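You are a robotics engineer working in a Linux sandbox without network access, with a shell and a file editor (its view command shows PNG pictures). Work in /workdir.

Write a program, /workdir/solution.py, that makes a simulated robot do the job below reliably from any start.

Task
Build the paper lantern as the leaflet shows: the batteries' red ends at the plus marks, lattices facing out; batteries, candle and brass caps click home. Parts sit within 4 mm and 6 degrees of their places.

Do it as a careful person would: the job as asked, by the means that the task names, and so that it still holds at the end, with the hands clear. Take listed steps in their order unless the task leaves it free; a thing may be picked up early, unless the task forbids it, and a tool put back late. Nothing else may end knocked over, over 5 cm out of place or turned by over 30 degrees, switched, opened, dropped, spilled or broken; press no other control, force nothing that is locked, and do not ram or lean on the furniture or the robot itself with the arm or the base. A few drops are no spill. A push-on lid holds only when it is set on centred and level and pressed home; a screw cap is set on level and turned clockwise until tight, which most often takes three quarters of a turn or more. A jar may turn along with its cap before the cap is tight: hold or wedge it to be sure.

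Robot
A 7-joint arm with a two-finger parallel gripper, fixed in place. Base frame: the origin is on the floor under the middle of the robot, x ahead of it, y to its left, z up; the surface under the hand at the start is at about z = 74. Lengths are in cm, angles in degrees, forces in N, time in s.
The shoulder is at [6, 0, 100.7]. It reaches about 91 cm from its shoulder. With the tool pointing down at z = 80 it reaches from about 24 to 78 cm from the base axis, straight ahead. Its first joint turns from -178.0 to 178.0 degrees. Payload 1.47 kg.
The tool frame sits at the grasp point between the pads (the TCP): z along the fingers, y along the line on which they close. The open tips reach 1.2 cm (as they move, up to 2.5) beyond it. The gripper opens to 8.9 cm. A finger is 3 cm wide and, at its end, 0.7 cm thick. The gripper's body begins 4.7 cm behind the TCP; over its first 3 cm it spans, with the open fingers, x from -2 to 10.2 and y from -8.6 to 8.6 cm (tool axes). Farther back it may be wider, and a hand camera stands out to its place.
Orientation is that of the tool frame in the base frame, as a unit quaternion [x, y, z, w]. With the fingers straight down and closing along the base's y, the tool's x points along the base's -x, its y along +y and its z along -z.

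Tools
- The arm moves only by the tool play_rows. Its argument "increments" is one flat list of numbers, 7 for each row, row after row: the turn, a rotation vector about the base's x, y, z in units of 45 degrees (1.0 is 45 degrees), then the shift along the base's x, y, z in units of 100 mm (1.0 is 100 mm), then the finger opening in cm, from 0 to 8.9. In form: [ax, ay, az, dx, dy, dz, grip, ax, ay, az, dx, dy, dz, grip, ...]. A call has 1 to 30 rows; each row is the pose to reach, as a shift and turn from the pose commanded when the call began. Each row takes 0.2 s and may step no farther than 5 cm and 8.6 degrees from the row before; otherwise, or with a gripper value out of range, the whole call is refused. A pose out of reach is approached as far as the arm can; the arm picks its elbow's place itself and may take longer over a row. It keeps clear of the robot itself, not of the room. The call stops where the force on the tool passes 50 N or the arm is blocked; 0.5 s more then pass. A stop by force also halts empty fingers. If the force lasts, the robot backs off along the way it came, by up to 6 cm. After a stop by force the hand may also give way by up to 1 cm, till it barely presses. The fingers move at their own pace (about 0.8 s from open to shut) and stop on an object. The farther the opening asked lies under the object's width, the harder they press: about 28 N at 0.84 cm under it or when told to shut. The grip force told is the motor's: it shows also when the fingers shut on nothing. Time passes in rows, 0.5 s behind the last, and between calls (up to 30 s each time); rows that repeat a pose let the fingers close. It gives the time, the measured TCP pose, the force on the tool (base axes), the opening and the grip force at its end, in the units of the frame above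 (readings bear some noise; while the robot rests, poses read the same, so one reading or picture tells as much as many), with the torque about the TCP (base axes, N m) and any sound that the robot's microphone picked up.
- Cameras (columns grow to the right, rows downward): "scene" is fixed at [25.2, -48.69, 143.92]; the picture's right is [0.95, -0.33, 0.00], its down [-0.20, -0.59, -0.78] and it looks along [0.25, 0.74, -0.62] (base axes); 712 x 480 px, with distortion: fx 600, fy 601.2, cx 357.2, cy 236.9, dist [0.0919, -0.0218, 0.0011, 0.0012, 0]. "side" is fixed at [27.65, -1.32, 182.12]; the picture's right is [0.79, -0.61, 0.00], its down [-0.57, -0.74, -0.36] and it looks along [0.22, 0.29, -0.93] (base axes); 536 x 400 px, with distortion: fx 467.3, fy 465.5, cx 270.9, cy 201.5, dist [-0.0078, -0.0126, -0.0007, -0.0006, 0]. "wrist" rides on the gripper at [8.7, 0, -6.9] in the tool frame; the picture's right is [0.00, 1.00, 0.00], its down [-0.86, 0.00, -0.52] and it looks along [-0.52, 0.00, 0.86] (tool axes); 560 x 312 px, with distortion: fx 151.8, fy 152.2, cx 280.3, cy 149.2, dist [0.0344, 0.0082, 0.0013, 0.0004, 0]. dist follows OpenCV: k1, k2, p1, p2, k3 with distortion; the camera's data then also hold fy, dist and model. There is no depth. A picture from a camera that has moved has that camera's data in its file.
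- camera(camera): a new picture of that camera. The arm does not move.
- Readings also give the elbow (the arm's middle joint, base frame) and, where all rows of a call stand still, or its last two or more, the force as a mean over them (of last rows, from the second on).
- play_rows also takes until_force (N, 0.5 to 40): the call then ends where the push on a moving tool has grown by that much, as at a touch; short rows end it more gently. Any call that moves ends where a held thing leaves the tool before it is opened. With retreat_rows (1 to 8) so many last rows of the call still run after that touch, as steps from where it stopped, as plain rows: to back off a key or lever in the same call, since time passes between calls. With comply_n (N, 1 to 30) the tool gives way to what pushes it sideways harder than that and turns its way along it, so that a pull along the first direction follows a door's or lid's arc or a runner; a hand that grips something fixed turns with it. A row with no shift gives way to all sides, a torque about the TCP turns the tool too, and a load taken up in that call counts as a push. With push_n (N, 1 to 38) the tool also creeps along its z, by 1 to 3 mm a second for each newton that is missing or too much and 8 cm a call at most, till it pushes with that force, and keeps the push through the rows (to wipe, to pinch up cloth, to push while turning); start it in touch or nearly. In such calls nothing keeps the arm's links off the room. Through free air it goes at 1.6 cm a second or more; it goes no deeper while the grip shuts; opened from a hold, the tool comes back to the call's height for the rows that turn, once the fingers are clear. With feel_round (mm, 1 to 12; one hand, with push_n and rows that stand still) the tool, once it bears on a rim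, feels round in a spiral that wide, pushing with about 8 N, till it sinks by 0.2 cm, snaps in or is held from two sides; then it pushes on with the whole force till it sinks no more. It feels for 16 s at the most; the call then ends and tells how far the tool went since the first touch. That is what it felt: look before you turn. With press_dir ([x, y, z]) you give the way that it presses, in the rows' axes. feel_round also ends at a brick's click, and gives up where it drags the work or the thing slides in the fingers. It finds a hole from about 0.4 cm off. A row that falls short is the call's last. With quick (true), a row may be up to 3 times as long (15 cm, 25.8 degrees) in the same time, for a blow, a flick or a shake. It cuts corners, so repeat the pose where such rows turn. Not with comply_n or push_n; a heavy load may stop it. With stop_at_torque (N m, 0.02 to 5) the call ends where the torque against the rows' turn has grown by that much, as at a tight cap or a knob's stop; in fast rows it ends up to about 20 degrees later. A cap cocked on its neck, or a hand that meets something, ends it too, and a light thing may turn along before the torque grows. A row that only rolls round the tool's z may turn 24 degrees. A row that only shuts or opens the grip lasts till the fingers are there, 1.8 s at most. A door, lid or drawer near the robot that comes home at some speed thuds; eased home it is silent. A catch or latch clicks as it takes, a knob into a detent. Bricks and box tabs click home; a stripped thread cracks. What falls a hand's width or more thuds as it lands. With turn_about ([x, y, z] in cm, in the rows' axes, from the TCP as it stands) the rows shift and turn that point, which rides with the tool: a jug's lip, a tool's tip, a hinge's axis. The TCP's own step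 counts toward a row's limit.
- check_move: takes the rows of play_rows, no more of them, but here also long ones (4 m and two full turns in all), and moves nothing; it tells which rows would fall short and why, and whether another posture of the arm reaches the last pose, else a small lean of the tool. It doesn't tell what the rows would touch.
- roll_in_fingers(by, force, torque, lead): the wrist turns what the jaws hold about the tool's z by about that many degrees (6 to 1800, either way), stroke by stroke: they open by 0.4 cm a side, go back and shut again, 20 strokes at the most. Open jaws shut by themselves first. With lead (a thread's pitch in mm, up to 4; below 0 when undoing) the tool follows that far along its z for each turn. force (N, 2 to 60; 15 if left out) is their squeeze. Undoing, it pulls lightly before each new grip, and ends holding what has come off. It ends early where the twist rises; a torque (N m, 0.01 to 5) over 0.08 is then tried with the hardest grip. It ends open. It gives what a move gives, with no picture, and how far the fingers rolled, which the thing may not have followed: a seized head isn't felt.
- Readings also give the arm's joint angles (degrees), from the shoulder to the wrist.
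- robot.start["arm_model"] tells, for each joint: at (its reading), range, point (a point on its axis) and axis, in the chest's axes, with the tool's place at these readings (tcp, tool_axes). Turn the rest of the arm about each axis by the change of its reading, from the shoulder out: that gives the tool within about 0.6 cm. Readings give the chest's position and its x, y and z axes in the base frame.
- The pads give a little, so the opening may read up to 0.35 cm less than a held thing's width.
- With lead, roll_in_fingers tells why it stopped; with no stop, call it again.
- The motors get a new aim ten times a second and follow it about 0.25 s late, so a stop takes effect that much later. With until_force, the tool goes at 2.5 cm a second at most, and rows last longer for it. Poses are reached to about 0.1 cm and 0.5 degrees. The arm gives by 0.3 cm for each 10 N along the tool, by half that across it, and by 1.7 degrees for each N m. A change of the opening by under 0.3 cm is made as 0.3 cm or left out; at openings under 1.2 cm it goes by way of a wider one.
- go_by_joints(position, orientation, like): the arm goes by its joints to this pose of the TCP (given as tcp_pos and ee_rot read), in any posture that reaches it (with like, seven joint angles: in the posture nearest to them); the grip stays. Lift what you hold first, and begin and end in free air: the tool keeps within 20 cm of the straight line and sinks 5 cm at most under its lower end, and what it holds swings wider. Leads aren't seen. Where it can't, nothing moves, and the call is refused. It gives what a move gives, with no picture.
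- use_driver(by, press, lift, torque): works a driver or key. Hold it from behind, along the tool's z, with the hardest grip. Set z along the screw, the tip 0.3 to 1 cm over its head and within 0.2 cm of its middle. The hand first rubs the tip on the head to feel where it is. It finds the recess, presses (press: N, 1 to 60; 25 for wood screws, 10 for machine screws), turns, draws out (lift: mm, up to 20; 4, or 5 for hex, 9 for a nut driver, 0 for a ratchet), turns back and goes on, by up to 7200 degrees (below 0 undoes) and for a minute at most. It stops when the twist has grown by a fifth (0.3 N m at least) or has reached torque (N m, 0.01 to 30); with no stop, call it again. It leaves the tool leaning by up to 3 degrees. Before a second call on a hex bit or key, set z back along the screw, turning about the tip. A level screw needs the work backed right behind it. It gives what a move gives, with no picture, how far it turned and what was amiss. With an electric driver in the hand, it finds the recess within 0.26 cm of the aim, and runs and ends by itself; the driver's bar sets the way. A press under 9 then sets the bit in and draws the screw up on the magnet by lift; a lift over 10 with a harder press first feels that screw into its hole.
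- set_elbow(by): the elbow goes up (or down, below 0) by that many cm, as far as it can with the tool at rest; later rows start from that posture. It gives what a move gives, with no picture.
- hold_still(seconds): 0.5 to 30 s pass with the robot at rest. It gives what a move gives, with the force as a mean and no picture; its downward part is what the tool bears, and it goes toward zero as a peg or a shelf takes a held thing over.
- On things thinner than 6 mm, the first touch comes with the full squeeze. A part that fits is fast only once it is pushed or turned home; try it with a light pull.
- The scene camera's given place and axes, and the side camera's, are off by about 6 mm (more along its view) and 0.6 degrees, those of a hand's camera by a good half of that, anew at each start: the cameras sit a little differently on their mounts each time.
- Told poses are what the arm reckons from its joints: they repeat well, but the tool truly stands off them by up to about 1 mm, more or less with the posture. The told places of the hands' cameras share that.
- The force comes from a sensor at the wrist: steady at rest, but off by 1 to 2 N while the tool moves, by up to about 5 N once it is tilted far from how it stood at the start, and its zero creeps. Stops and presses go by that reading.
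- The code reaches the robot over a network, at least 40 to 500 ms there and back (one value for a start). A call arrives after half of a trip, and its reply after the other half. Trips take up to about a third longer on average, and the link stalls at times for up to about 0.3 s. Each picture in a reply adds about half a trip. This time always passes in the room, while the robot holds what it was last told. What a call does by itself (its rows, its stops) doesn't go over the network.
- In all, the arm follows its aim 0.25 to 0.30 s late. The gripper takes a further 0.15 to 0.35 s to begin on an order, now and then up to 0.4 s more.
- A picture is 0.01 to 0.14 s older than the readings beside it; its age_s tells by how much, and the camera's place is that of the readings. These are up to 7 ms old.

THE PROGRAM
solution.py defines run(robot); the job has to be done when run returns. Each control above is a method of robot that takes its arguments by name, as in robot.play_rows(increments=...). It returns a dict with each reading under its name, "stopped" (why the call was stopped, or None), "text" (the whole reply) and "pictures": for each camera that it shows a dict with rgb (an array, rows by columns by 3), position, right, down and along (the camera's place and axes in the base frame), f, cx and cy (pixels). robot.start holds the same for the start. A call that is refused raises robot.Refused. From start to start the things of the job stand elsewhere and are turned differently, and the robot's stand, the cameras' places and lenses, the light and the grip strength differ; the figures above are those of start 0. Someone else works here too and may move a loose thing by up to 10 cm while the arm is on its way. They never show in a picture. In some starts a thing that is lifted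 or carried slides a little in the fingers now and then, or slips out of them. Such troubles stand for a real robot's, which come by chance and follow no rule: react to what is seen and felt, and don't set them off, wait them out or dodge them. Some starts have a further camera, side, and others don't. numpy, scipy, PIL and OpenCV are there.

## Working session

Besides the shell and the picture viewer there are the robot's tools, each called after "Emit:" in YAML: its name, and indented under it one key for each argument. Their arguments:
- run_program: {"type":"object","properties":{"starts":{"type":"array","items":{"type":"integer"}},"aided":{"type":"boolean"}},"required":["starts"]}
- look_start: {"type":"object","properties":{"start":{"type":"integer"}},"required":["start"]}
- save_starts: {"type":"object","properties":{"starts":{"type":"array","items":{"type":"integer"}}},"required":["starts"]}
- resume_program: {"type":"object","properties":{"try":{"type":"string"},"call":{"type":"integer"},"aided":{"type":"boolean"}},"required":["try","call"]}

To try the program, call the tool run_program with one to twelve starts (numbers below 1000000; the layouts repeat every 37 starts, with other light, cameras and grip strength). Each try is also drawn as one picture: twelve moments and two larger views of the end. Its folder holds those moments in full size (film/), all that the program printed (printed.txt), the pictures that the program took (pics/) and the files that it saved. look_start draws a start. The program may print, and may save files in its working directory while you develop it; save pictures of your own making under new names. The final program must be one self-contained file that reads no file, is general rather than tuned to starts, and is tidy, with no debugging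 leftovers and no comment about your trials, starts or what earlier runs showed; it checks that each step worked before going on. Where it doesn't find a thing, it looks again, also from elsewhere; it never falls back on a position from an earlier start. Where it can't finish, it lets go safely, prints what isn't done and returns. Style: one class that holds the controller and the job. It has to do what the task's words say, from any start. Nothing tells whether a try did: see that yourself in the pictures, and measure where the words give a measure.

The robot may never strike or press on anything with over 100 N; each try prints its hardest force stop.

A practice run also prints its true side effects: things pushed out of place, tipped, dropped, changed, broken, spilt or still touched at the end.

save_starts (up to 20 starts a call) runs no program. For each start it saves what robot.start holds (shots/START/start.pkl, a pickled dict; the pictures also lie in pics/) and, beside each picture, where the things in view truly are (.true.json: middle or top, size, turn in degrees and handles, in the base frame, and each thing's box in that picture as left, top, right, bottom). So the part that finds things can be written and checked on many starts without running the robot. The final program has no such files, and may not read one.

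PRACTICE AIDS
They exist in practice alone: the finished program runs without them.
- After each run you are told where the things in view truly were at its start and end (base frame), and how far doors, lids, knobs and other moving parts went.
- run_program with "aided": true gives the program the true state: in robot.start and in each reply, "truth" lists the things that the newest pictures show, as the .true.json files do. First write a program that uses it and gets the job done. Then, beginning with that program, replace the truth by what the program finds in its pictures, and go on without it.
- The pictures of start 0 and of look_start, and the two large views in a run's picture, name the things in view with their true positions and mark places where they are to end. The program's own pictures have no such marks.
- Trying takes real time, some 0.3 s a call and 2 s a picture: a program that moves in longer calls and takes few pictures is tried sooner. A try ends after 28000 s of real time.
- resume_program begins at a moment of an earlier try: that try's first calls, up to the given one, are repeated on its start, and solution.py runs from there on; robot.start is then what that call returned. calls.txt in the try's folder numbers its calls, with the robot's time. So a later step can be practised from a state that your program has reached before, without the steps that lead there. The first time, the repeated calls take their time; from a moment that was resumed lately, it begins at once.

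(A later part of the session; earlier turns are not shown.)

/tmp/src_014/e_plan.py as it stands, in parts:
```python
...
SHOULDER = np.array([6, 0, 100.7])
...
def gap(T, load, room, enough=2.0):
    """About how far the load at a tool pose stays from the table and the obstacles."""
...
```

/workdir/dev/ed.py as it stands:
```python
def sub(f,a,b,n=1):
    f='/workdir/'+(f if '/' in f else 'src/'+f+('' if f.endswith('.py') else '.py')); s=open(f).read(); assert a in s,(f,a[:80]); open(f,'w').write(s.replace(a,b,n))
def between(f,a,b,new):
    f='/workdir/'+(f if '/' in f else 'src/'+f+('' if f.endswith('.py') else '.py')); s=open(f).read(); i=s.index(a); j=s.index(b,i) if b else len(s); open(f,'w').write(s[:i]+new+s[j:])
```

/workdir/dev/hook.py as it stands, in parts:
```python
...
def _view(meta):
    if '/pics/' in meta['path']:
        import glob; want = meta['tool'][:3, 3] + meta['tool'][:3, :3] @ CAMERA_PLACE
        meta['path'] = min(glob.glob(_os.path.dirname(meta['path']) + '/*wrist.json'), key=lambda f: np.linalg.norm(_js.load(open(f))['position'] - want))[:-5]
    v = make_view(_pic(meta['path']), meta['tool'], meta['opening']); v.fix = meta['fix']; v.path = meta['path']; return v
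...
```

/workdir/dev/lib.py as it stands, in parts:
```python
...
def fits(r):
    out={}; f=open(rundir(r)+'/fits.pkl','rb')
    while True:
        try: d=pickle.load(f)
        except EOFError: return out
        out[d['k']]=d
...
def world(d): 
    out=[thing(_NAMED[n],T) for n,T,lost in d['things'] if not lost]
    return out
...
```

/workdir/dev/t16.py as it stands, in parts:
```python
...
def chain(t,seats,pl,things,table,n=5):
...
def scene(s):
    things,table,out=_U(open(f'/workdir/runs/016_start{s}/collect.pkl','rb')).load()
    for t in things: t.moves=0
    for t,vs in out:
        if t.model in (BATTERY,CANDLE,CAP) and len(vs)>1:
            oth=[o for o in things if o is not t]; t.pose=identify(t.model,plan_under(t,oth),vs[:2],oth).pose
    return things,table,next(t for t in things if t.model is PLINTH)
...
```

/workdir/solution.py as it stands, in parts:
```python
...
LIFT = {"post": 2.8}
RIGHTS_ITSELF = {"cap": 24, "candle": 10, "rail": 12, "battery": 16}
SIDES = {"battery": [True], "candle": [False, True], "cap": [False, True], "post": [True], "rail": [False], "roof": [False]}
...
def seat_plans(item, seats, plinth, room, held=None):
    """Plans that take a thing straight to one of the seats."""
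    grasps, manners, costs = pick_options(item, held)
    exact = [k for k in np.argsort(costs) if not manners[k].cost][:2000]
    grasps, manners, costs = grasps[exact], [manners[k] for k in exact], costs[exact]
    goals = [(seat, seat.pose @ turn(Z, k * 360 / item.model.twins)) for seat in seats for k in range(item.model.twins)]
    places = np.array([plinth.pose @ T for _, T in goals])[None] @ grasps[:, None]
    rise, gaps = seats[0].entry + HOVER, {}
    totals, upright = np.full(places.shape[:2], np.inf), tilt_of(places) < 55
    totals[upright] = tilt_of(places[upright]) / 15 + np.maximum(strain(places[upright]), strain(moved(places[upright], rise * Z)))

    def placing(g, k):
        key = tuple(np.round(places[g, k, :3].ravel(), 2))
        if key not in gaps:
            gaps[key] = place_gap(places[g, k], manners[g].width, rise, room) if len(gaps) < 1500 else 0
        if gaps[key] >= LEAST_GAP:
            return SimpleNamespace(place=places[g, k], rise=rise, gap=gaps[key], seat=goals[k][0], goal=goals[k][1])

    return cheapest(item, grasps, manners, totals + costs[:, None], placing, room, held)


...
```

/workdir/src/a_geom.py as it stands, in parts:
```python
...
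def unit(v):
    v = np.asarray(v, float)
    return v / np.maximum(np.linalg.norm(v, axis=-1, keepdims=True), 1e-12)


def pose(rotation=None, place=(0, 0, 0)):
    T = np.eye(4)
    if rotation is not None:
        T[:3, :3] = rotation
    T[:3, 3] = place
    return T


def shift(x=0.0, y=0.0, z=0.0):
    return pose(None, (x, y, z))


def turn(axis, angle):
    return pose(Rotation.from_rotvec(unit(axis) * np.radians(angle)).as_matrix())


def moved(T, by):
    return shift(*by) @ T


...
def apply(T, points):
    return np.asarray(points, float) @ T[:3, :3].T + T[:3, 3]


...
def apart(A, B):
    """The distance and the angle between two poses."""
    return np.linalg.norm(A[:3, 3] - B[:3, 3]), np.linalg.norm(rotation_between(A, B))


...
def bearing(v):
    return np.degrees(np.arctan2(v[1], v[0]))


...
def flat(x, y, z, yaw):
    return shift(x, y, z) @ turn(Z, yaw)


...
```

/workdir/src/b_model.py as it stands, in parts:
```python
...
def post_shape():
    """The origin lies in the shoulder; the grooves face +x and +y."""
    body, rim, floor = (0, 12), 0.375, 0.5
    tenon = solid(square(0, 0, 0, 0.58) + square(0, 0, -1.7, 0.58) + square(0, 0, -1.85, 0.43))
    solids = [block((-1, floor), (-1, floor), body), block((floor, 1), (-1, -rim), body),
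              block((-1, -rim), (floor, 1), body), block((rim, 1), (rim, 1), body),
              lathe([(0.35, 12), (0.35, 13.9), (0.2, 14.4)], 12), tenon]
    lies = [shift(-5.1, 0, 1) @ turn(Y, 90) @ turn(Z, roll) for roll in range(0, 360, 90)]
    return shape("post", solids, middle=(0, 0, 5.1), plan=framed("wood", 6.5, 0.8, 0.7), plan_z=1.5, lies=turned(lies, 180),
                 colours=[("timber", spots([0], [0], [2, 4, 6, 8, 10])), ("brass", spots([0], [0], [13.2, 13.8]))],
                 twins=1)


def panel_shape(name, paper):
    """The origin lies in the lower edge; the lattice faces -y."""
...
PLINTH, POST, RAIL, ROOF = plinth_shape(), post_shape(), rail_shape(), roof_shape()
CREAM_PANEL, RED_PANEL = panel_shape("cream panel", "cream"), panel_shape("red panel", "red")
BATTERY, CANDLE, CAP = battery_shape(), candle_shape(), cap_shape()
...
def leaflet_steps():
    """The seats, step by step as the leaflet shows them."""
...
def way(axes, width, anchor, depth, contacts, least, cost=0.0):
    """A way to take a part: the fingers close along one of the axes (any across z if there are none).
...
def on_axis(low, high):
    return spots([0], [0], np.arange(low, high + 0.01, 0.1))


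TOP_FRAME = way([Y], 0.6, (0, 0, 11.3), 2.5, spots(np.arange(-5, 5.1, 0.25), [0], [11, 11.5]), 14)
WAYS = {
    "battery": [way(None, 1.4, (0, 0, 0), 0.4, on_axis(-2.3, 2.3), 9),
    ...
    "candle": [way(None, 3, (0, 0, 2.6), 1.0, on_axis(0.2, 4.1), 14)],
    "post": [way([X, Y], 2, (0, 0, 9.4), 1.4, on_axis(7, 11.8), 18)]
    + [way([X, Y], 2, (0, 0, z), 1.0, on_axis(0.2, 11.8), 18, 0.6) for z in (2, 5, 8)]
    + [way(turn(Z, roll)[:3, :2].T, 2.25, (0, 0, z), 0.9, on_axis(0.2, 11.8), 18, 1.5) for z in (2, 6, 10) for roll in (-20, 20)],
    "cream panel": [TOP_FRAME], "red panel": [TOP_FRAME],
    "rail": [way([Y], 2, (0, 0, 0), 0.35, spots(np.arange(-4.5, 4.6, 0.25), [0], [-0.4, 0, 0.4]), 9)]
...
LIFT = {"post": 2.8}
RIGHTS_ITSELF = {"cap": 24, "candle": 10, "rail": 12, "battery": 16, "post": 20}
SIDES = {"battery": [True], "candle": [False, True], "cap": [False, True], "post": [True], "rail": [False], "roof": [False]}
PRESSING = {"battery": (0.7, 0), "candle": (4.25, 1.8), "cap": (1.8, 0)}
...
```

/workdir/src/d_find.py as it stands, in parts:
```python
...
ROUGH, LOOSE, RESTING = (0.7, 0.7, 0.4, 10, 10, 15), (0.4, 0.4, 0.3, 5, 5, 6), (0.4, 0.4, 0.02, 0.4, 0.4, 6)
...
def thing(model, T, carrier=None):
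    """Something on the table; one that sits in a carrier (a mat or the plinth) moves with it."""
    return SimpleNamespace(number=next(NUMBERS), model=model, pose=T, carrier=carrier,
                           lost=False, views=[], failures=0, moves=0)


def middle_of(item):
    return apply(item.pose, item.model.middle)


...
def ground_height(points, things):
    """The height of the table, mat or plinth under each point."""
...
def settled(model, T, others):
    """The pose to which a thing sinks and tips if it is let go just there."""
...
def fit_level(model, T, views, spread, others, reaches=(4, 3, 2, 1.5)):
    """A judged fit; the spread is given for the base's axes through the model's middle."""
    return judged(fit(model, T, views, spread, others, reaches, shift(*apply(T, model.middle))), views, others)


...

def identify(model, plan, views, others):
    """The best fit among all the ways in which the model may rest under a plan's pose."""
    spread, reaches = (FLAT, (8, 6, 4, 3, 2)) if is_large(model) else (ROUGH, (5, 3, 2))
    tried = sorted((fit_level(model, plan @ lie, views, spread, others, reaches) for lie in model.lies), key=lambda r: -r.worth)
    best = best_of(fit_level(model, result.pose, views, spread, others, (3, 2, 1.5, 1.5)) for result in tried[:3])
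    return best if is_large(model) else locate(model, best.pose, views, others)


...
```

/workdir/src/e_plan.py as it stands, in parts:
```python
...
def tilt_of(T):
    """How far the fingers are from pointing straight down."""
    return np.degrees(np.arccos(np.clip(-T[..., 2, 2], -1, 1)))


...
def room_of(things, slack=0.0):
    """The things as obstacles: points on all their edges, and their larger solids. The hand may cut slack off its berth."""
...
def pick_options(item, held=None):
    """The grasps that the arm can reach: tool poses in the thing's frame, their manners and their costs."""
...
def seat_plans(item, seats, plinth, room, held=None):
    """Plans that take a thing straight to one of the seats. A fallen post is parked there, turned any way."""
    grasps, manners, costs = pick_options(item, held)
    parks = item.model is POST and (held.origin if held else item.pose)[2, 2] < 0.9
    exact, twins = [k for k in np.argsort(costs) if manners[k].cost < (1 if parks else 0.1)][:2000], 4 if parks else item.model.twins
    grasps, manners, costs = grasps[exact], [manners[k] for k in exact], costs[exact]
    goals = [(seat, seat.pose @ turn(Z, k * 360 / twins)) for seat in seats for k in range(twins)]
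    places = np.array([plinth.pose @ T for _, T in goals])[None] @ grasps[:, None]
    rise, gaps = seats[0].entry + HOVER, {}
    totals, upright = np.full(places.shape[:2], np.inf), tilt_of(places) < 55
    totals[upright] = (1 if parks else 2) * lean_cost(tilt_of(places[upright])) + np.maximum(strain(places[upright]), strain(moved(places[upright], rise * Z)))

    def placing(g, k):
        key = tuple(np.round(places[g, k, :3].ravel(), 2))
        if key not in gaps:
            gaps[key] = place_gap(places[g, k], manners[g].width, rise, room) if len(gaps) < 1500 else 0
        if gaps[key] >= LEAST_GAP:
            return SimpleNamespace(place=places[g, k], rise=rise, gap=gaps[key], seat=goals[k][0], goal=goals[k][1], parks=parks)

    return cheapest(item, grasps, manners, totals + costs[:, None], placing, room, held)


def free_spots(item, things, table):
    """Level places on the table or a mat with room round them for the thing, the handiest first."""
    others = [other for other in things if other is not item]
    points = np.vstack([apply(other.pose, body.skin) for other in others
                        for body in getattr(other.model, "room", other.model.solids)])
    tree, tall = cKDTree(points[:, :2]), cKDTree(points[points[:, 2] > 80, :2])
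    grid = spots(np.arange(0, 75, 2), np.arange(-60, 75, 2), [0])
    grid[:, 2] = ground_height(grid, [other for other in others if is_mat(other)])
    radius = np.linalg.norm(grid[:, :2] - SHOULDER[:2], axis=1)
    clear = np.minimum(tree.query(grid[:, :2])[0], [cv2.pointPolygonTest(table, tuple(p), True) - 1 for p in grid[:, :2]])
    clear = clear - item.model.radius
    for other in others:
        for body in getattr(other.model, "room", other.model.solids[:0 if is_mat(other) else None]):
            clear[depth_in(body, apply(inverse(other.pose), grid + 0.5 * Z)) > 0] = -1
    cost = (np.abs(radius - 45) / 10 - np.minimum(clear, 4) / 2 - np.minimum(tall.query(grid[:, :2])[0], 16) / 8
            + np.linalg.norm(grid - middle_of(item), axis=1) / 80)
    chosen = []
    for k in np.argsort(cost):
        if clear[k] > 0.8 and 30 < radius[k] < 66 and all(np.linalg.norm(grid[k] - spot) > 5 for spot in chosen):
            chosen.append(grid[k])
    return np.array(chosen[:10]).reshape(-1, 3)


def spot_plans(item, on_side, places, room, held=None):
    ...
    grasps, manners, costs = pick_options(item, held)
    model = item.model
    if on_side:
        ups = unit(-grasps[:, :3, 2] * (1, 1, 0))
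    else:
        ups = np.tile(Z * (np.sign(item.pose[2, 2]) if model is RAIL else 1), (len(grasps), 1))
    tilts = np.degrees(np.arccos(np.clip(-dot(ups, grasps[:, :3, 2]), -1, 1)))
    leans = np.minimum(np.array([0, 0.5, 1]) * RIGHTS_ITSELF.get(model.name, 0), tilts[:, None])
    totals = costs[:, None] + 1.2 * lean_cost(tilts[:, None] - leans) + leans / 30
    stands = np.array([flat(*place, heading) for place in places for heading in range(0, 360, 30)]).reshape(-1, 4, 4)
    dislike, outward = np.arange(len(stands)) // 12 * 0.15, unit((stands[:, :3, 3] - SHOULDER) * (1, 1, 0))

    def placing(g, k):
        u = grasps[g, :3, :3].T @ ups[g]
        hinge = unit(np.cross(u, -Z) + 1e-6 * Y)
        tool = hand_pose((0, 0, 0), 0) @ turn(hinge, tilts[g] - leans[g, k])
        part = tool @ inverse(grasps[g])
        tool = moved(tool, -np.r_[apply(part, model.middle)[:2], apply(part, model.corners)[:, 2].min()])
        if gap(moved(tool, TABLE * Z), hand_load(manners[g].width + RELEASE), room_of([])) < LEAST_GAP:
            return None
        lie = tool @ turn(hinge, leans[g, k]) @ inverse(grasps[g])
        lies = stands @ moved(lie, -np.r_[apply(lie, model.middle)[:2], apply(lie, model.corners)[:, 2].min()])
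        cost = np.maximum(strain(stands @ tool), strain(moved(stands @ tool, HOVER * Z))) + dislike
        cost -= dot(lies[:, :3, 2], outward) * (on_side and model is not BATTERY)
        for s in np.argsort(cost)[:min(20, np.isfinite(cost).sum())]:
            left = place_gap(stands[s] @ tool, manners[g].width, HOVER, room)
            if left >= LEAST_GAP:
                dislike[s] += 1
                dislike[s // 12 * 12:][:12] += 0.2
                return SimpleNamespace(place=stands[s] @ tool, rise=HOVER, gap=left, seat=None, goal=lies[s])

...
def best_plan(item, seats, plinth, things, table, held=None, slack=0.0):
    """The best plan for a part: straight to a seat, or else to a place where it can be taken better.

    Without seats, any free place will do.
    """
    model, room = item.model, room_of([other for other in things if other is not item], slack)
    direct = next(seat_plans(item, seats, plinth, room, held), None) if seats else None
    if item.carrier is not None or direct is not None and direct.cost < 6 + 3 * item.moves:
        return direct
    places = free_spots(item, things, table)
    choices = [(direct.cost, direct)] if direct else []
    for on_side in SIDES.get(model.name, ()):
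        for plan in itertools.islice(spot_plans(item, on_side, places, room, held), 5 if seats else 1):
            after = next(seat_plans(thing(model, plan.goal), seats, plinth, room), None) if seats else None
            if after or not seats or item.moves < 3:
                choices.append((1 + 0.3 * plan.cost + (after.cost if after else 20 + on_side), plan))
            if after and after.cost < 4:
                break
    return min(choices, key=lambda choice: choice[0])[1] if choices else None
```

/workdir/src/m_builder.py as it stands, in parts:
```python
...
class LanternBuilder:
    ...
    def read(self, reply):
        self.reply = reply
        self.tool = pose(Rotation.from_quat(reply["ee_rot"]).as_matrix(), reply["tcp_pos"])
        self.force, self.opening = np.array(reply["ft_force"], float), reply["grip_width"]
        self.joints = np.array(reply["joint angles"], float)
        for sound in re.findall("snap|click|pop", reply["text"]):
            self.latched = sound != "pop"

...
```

```bash
cd /workdir && cat > /tmp/e5.py <<'E'
exec(open('/workdir/dev/ed.py').read())
sub('e_plan','''    clear = np.minimum(tree.query(grid[:, :2])[0], [cv2.pointPolygonTest(table, tuple(p), True) - 1 for p in grid[:, :2]])
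    clear = clear - item.model.radius
''','''    inland = np.array([cv2.pointPolygonTest(table, tuple(p), True) - 1 for p in grid[:, :2]])
    clear = np.minimum(tree.query(grid[:, :2])[0], inland) * (inland > item.model.radius)
''')
sub('e_plan','''    cost = (np.abs(radius - 45) / 10 - np.minimum(clear, 4) / 2 - np.minimum(tall.query(grid[:, :2])[0], 16) / 8
            + np.linalg.norm(grid - middle_of(item), axis=1) / 80)''','''    cost = (np.abs(radius - 45) / 10 - np.minimum(clear - item.model.radius, 4) / 2
            - np.minimum(tall.query(grid[:, :2])[0], 16) / 8 + np.linalg.norm(grid - middle_of(item), axis=1) / 80)''')
sub('e_plan','if clear[k] > 0.8 and 30','if clear[k] > min(item.model.radius, 3) + 0.8 and 30')
sub('e_plan','''unit((stands[:, :3, 3] - SHOULDER) * (1, 1, 0))
''','''unit((stands[:, :3, 3] - SHOULDER) * (1, 1, 0))
    taken = cKDTree(room.points[:, :2])
''')
sub('e_plan','''        for s in np.argsort(cost)[:min(20, np.isfinite(cost).sum())]:
''','''        free = (s for s in np.argsort(cost)[:np.isfinite(cost).sum()]
                if taken.query(apply(lies[s], model.points[::4])[:, :2])[0].min() > 0.8)
        for s in itertools.islice(free, 20):
''')
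sub('e_plan','''    if item.carrier is not None or direct is not None and direct.cost < 6 + 3 * item.moves:
''','''    if model is POST and item.carrier is not None or direct is not None and direct.cost < 6 + 3 * item.moves:
''')
sub('b_model','"rail": [False], "roof": [False]}','"rail": [False], "roof": [False],\n         "cream panel": [False], "red panel": [False]}')
sub('b_model','''CREAM_PANEL, RED_PANEL = panel_shape("cream panel", "cream"), panel_shape("red panel", "red")''','''CREAM_PANEL, RED_PANEL = PANELS = panel_shape("cream panel", "cream"), panel_shape("red panel", "red")''')
E
python /tmp/e5.py; cat > dev/t24.py <<'E'
exec(open('/workdir/dev/t16.py').read())
rng=np.random.default_rng(int(sys.argv[1]))
for s in map(int,sys.argv[2:]):
    things,table,pl=scene(s); steps=dict(leaflet_steps())
    for name in ('batteries','candle'):
        for t,seat in zip([t for t in things if t.model is steps[name][0].model],steps[name]): t.pose=pl.pose@seat.pose; t.carrier=pl
    posts=[t for t in things if t.model is POST]; home=posts[3].pose
    for t,seat in zip(posts[:3],steps['posts']): t.pose=pl.pose@seat.pose; t.carrier=pl
    t=posts[3]; t.carrier=None; oth=[o for o in things if o is not t]; n=0
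    while n<5:
        a=rng.random(); p=home[:3,3]*a+pl.pose[:3,3]*(1-a)+rng.normal(size=3)*9
        T=flat(*p[:2],ground_height(p,oth)[0],rng.random()*360)@POST.lies[rng.integers(8)]
        T=settled(POST,moved(T,1.5*Z),oth); t.pose=T; t.moves=0
        if cv2.pointPolygonTest(table,tuple(p[:2]),True)<3 or gap(T,[(POST.solids,np.eye(4),0)],room_of(oth))<-0.15: continue
        n+=1; print(s,f'up{T[2,2]:.2f}',chain(t,steps['posts'][3:],pl,things,table)[0],flush=True)
E
python dev/t24.py 1 3 7 26 > /tmp/a 2>&1 & time python dev/t24.py 2 2 20 33; wait; cat /tmp/a
```

```text
2 up-0.04 post r41 seat7.6(40/53)
2 up0.00 post r62 stage2.0 stage1.9 stage2.1 NONE(1s) at[50.9 40.  75. ] z[1. 0. 0.]
2 up0.03 post r71 stage2.9 stage2.0 stage2.0 NONE(1s) at[ 56.  -12.9  75. ] z[-0. -1.  0.]
2 up0.00 post r22 stage2.6 stage1.8 stage2.1 NONE(1s) at[50.9 40.  75. ] z[1. 0. 0.]
2 up-0.14 post r63 seat8.0(45/53)
20 up0.02 post r45 stage1.8 stage2.0 stage2.1 NONE(1s) at[37.58 46.55 75.  ] z[ 0.87 -0.5   0.  ]
20 up0.00 post r42 stage2.9 stage1.8 stage2.2 NONE(1s) at[43.58 50.55 75.  ] z[ 0.87 -0.5  -0.  ]
20 up0.20 post r34 stage3.2(19/0) stage2.0 stage1.8 NONE(1s) at[45.45 43.58 75.  ] z[0.5  0.87 0.  ]
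20 up0.00 post r53 stage1.9 stage2.0 stage1.9 NONE(1s) at[68.  -1.1 75. ] z[0. 1. 0.]
20 up-0.00 post r51 stage1.9 stage2.1 stage2.0 NONE(1s) at[64.  -0.9 75. ] z[-0. -1.  0.]
33 up0.05 post r57 stage2.3 stage1.9 stage2.0 NONE(1s) at[ 3.45 64.42 75.82] z[ 0.5  -0.87 -0.  ]
33 up0.00 post r44 stage2.0 stage2.1 stage2.1 NONE(1s) at[43.45 25.58 75.  ] z[0.5  0.87 0.  ]
33 up-0.01 post r54 stage2.0 stage1.9 stage2.1 NONE(1s) at[43.45 25.58 75.  ] z[0.5  0.87 0.  ]
33 up-0.03 post r61 stage2.2 stage2.0 stage2.0 NONE(1s) at[39.45 21.58 75.  ] z[0.5  0.87 0.  ]
33 up0.02 post r59 stage2.0 stage2.1 stage1.9 NONE(1s) at[54.55 41.58 75.  ] z[-0.5   0.87  0.  ]
3 up-0.11 post r79 stage4.4(21/0) stage2.4 stage2.4 NONE(1s) at[33.58 13.45 75.28] z[0.87 0.5  0.  ]
3 up0.11 post r59 stage2.1 stage2.2 stage2.4 NONE(1s) at[14.55 27.58 75.  ] z[-0.5   0.87  0.  ]
3 up-0.10 post r72 stage3.0 stage2.1 stage2.4 NONE(1s) at[14.55 27.58 75.  ] z[-0.5   0.87  0.  ]
3 up0.01 post r59 seat6.6(44/45)
3 up0.00 post r74 stage2.5 stage2.4 stage2.3 NONE(1s) at[37.58 14.55 75.  ] z[ 0.87 -0.5   0.  ]
7 up0.00 post r64 stage2.0 stage1.9 stage1.8 NONE(1s) at[23.58 36.55 75.  ] z[ 0.87 -0.5   0.  ]
7 up0.13 post r46 seat6.7(38/45)
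7 up0.01 post r57 stage2.2 stage2.0 stage1.8 NONE(1s) at[37.45 51.58 75.  ] z[0.5  0.87 0.  ]
7 up-0.00 post r44 stage2.0 stage1.9 stage1.8 NONE(1s) at[37.45 51.58 75.  ] z[0.5  0.87 0.  ]
7 up0.00 post r72 stage2.3 stage2.0 stage1.8 NONE(1s) at[23.58 36.55 75.  ] z[ 0.87 -0.5   0.  ]
26 up-0.06 post r65 stage1.9 stage1.8 stage1.8 NONE(1s) at[64.9  2.  75. ] z[1. 0. 0.]
26 up0.00 post r73 stage3.2(8/0) stage1.8 stage1.8 NONE(1s) at[64.9  2.  75. ] z[1. 0. 0.]
26 up-0.02 post r60 stage2.3 stage2.1 stage1.8 NONE(1s) at[64.9  2.  75. ] z[1. 0. 0.]
26 up0.01 post r83 NONE(0s) at[ 70.79 -55.74  75.7 ] z[0.17 0.99 0.01]
26 up-0.00 post r55 stage2.1 stage1.8 stage1.8 NONE(1s) at[64.9  2.  75. ] z[1. 0. 0.]
real	0m56.107s
user	1m43.904s
sys	0m0.500s
```

```bash
cd /workdir && cat > dev/t25.py <<'E'
exec(open('/workdir/dev/t16.py').read())
from collections import Counter
things,table,pl=scene(7); steps=dict(leaflet_steps())
posts=[t for t in things if t.model is POST]
for t,seat in zip(posts[:3],steps['posts']): t.pose=pl.pose@seat.pose; t.carrier=pl
t=posts[3]; t.carrier=None; print(pl.pose[:3,3],bearing(pl.pose[:3,0]))
for h in (0,60,150):
    t.pose=flat(28,36,74,h+45)@POST.lies[0]
    g,m,c=pick_options(t); tl=tilt_of(t.pose@g); sg=np.sign(g[:,2,2])
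    print(len(g),sorted(Counter(zip(np.round(-tl*sg).astype(int).tolist(),[round(float(x.anchor[2])) for x in m])).items())[-14:])
    room=room_of([o for o in things if o is not t]); p=next(seat_plans(t,steps['posts'][3:],pl,room),None); print(p and (p.cost,tilt_of(t.pose@p.grasp),tilt_of(p.place),p.manner.anchor))
E
python dev/t25.py
```

```text
[42.79 41.53 76.74] -43.086882699527955
279 [((-8, 9), 7), ((0, 2), 28), ((0, 5), 36), ((0, 8), 36), ((0, 9), 14), ((8, 2), 14), ((8, 5), 19), ((8, 8), 19), ((8, 9), 7), ((15, 2), 5), ((15, 5), 7), ((15, 8), 7), ((15, 9), 6), ((23, 9), 2)]
None
580 [((0, 2), 56), ((0, 5), 72), ((0, 8), 72), ((0, 9), 28), ((8, 2), 28), ((8, 5), 38), ((8, 8), 38), ((8, 9), 14), ((15, 2), 10), ((15, 5), 14), ((15, 8), 14), ((15, 9), 12), ((22, 9), 2), ((23, 9), 2)]
None
580 [((0, 2), 56), ((0, 5), 72), ((0, 8), 72), ((0, 9), 28), ((8, 2), 28), ((8, 5), 38), ((8, 8), 38), ((8, 9), 14), ((15, 2), 10), ((15, 5), 14), ((15, 8), 14), ((15, 9), 12), ((22, 9), 2), ((23, 9), 2)]
None
```

```bash
cd /workdir && cat > /tmp/e6.py <<'E'
exec(open('/workdir/dev/ed.py').read())
between('b_model','''    "post": [way(''','''    "cream panel"''','''    "post": [way([X, Y], 2, (0, 0, 9.4), 1.4, on_axis(7, 11.8), 18)]
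    + [way([X, Y], 2, (0, 0, z), 1.0, POST_SIDE, 30, 0.6) for z in (2, 5, 7.5, 9.5)]
    + [way(turn(Z, roll)[:3, :2].T, 2.25, (0, 0, z), 0.9, POST_SIDE, 30, 1.5) for z in (2, 6, 10) for roll in (-20, 20)],
''')
sub('b_model','''WAYS = {''','''POST_SIDE = np.vstack([on_axis(0.2, 11.8) + (across, across, 0) for across in (-0.6, 0, 0.6)])
WAYS = {''')
E
python /tmp/e6.py; python dev/t24.py 1 3 7 26 > /tmp/a 2>&1 & time python dev/t24.py 2 2 20 33; wait; cat /tmp/a
```

```text
2 up-0.04 post r41 seat7.4(40/53)
2 up0.00 post r62 stage2.0 seat8.0(37/53)
2 up0.03 post r71 seat6.9(44/45)
2 up0.00 post r22 seat9.2(37/53)
2 up-0.14 post r63 seat7.8(45/53)
20 up0.02 post r45 stage1.5 seat7.1(45/45)
20 up0.00 post r42 stage2.8 stage1.8 stage1.8 NONE(2s) at[39.45 45.58 75.  ] z[0.5  0.87 0.  ]
20 up0.20 post r34 stage2.9 seat7.9(45/45)
20 up0.00 post r53 stage1.9 seat7.5(45/45)
20 up-0.00 post r51 stage1.8 seat7.2(45/45)
33 up0.05 post r57 stage2.0 stage2.0 stage1.8 NONE(4s) at[37.58 23.45 75.  ] z[0.87 0.5  0.  ]
33 up0.00 post r44 stage2.0 stage1.8 stage1.8 NONE(4s) at[37.58 23.45 75.  ] z[0.87 0.5  0.  ]
33 up-0.01 post r54 stage1.7 stage1.9 stage1.8 NONE(4s) at[37.58 23.45 75.  ] z[0.87 0.5  0.  ]
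33 up-0.03 post r61 stage2.0 stage1.9 stage1.8 NONE(4s) at[37.58 23.45 75.  ] z[0.87 0.5  0.  ]
33 up0.02 post r59 stage2.0 stage1.8 stage1.8 NONE(4s) at[37.58 23.45 75.  ] z[0.87 0.5  0.  ]
3 up-0.11 post r79 stage4.2(21/0) stage2.4 stage2.3 NONE(2s) at[33.58 13.45 75.28] z[0.87 0.5  0.  ]
3 up0.11 post r59 seat8.8(32/52)
3 up-0.10 post r72 stage3.0 seat8.2(38/52)
3 up0.01 post r59 seat6.8(37/52)
3 up0.00 post r74 stage2.4 seat8.0(45/45)
7 up0.00 post r64 stage2.0 seat7.2(45/45)
7 up0.13 post r46 seat5.8(38/45)
7 up0.01 post r57 stage2.2 seat7.2(45/45)
7 up-0.00 post r44 stage1.9 seat7.2(45/45)
7 up0.00 post r72 seat8.6(38/52)
26 up-0.06 post r65 stage1.6 stage1.7 stage1.9 NONE(2s) at[47.58 41.45 75.  ] z[0.87 0.5  0.  ]
26 up0.00 post r73 stage3.0(8/0) stage1.8 stage1.8 NONE(2s) at[47.58 41.45 75.  ] z[0.87 0.5  0.  ]
26 up-0.02 post r60 stage2.1 seat7.8(45/45)
26 up0.01 post r83 stage6.3(21/0) stage2.1 stage1.9 NONE(2s) at[47.58 41.45 75.28] z[0.87 0.5  0.  ]
26 up-0.00 post r55 stage1.8 stage1.8 stage1.8 NONE(2s) at[47.58 41.45 75.  ] z[0.87 0.5  0.  ]
real	1m20.846s
user	2m11.312s
sys	0m0.479s
```

```bash
cd /workdir && cat > /tmp/e7.py <<'E'
exec(open('/workdir/dev/ed.py').read())
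sub('e_plan','''    parks = item.model is POST and (held.origin if held else item.pose)[2, 2] < 0.9
    exact, twins = [k for k in np.argsort(costs) if manners[k].cost < (1 if parks else 0.1)][:2000], 4 if parks else item.model.twins
''','''    exact = [k for k in np.argsort(costs) if not manners[k].cost][:2000]
''')
sub('e_plan','turn(Z, k * 360 / twins)) for seat in seats for k in range(twins)]','turn(Z, k * 360 / item.model.twins)) for seat in seats for k in range(item.model.twins)]')
sub('e_plan',''' A fallen post is parked there, turned any way.''','')
sub('e_plan',', parks=parks)',')')
sub('e_plan','(1 if parks else 2) * lean_cost','2 * lean_cost')
sub('e_plan','''    direct = next(seat_plans(item, seats, plinth, room, held), None) if seats else None
''','''    fallen = model is POST and (held.origin if held else item.pose)[2, 2] < 0.9
    direct = next(seat_plans(item, seats, plinth, room, held), None) if seats and not fallen else None
''')
sub('e_plan','''            after = next(seat_plans(thing(model, plan.goal), seats, plinth, room), None) if seats else None
''','''            ready = seats and not (on_side and model is POST)
            after = next(seat_plans(thing(model, plan.goal), seats, plinth, room), None) if ready else None
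''')
sub('e_plan','''    Without seats, any free place will do.
''','''    Without seats, any free place will do. A fallen post is first stood up, to show which way its grooves face.
''')
sub('b_model','"battery": 16, "post": 20}','"battery": 16}')
sub('b_model','"post": [True],','"post": [False, True],')
sub('b_model','''    lies = [shift(-5.1, 0, 1) @ turn(Y, 90) @ turn(Z, roll) for roll in range(0, 360, 90)]
''','''    lies = [shift(z=1 + abs(tilt) / 8) @ turn(Y, 90 + tilt) @ shift(z=-5.1) @ turn(Z, roll)
            for tilt in (0, -13, 13, -28, 28) for roll in (0, 90, 45)]
''')
sub('d_find','''def identify(model''','''def rolled_right(result, others):
    """The fit of a post with its grooves turned the way that accounts for the most edges."""
    rivals = [fit_level(POST, result.pose @ turn(Z, roll), result.views, RESTING, others) for roll in range(0, 360, 90)]
    return max(rivals, key=lambda rival: (rival.score - 0.4) * rival.seen)


def identify(model''')
E
python /tmp/e7.py; cat > dev/t26.py <<'E'
exec(open('/workdir/dev/lib.py').read())
for run in ('020_start30','020_start7','020_start2'):
  n=0
  for k,d in fits(run).items():
    if d['model']=='post' and d['tag'] in('refit','check','locate','found') and n<9:
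        n+=1; W=world(d); me=min([t for t in W if t.model is POST],key=lambda t:apart(t.pose,d['pose'])[0]); oth=[t for t in W if t is not me]; vs=[_view(m) for m in d['views']]
        rs=[fit_level(POST,d['pose']@turn(Z,r),vs,RESTING,oth) for r in range(0,360,90)]
        print(run[4:],k,d['tag'],len(vs),np.round([r.score for r in rs],2),np.round([(r.score-.4)*r.seen for r in rs]))
E
python dev/t26.py > /tmp/a 2>&1 & python dev/t24.py 2 20 33 26; wait; cat /tmp/a
```

```text
20 up-0.00 post r50 stage7.6(50/45) seat0.9
20 up0.09 post r42 stage6.4(42/45) seat0.8
20 up0.10 post r61 stage6.5(41/45) seat0.8
20 up0.08 post r70 stage8.1(40/53) seat0.9
20 up0.00 post r28 stage7.1(26/8) stage8.1(38/53) seat1.0
33 up0.38 post r50 stage3.8(25/8) stage8.4(30/60) seat0.9
33 up0.31 post r64 stage4.3(27/15) stage2.3 stage7.3(37/53) seat1.0
33 up0.17 post r57 stage7.0(40/45) seat0.9
33 up0.00 post r44 stage8.1(30/60) seat0.9
33 up0.21 post r69 stage4.9(40/38) seat0.9
26 up-0.16 post r77 stage4.1(18/23) stage7.7(38/53) seat1.1
26 up0.01 post r78 stage8.6(30/60) seat0.8
26 up0.17 post r63 stage6.9(20/60) seat0.8
26 up0.03 post r81 stage4.6(22/0) stage9.2(30/60) seat0.7
26 up0.14 post r65 stage5.6(37/45) seat0.7
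start30 51 refit 1 [0.69 0.5  0.47 0.69] [93. 42. 26. 78.]
start30 52 refit 2 [0.71 0.58 0.55 0.69] [170. 121.  90. 142.]
start30 57 check 1 [0.85 0.84 0.76 0.77] [98. 95. 77. 81.]
start30 58 refit 1 [0.75 0.59 0.5  0.69] [158. 105.  47.  98.]
start30 59 refit 2 [0.74 0.62 0.55 0.69] [226. 167. 101. 162.]
start30 61 found 2 [0.64 0.62 0.61 0.64] [147. 136. 133. 147.]
start30 62 locate 2 [0.57 0.42 0.45 0.6 ] [156.  29.  61. 188.]
start30 63 refit 1 [0.75 0.7  0.51 0.59] [159. 100.  50. 108.]
start30 64 refit 2 [0.75 0.7  0.56 0.63] [236. 165. 107. 175.]
start7 49 refit 1 [0.84 0.79 0.73 0.79] [103. 101.  69.  74.]
start7 50 refit 2 [0.78 0.74 0.69 0.73] [170. 160. 123. 133.]
start7 55 check 1 [0.82 0.79 0.7  0.73] [89. 82. 62. 70.]
start7 56 refit 1 [0.81 0.77 0.69 0.77] [91. 79. 54. 68.]
start7 57 refit 2 [0.79 0.75 0.67 0.72] [168. 149. 108. 128.]
start7 62 check 1 [0.79 0.75 0.65 0.71] [82. 75. 53. 65.]
start7 63 refit 1 [0.78 0.73 0.64 0.71] [97. 91. 50. 59.]
start7 64 refit 2 [0.77 0.73 0.65 0.7 ] [172. 158. 106. 120.]
start7 69 check 1 [0.79 0.79 0.73 0.72] [84. 83. 70. 69.]
start2 48 refit 1 [0.57 0.49 0.49 0.58] [63. 27. 22. 56.]
start2 49 refit 2 [0.6  0.54 0.54 0.59] [118.  76.  62.  99.]
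start2 54 check 1 [0.75 0.76 0.68 0.69] [76. 78. 62. 63.]
start2 55 refit 1 [0.57 0.47 0.4  0.56] [61. 21.  1. 48.]
start2 56 refit 2 [0.58 0.53 0.49 0.56] [107.  70.  41.  82.]
start2 61 check 1 [0.76 0.73 0.66 0.71] [94. 72. 57. 79.]
start2 62 refit 1 [0.61 0.48 0.35 0.48] [ 62.  30. -15.  17.]
start2 63 refit 2 [0.6  0.53 0.44 0.52] [106.  74.  23.  56.]
start2 68 check 1 [0.65 0.66 0.62 0.6 ] [55. 56. 47. 43.]
```

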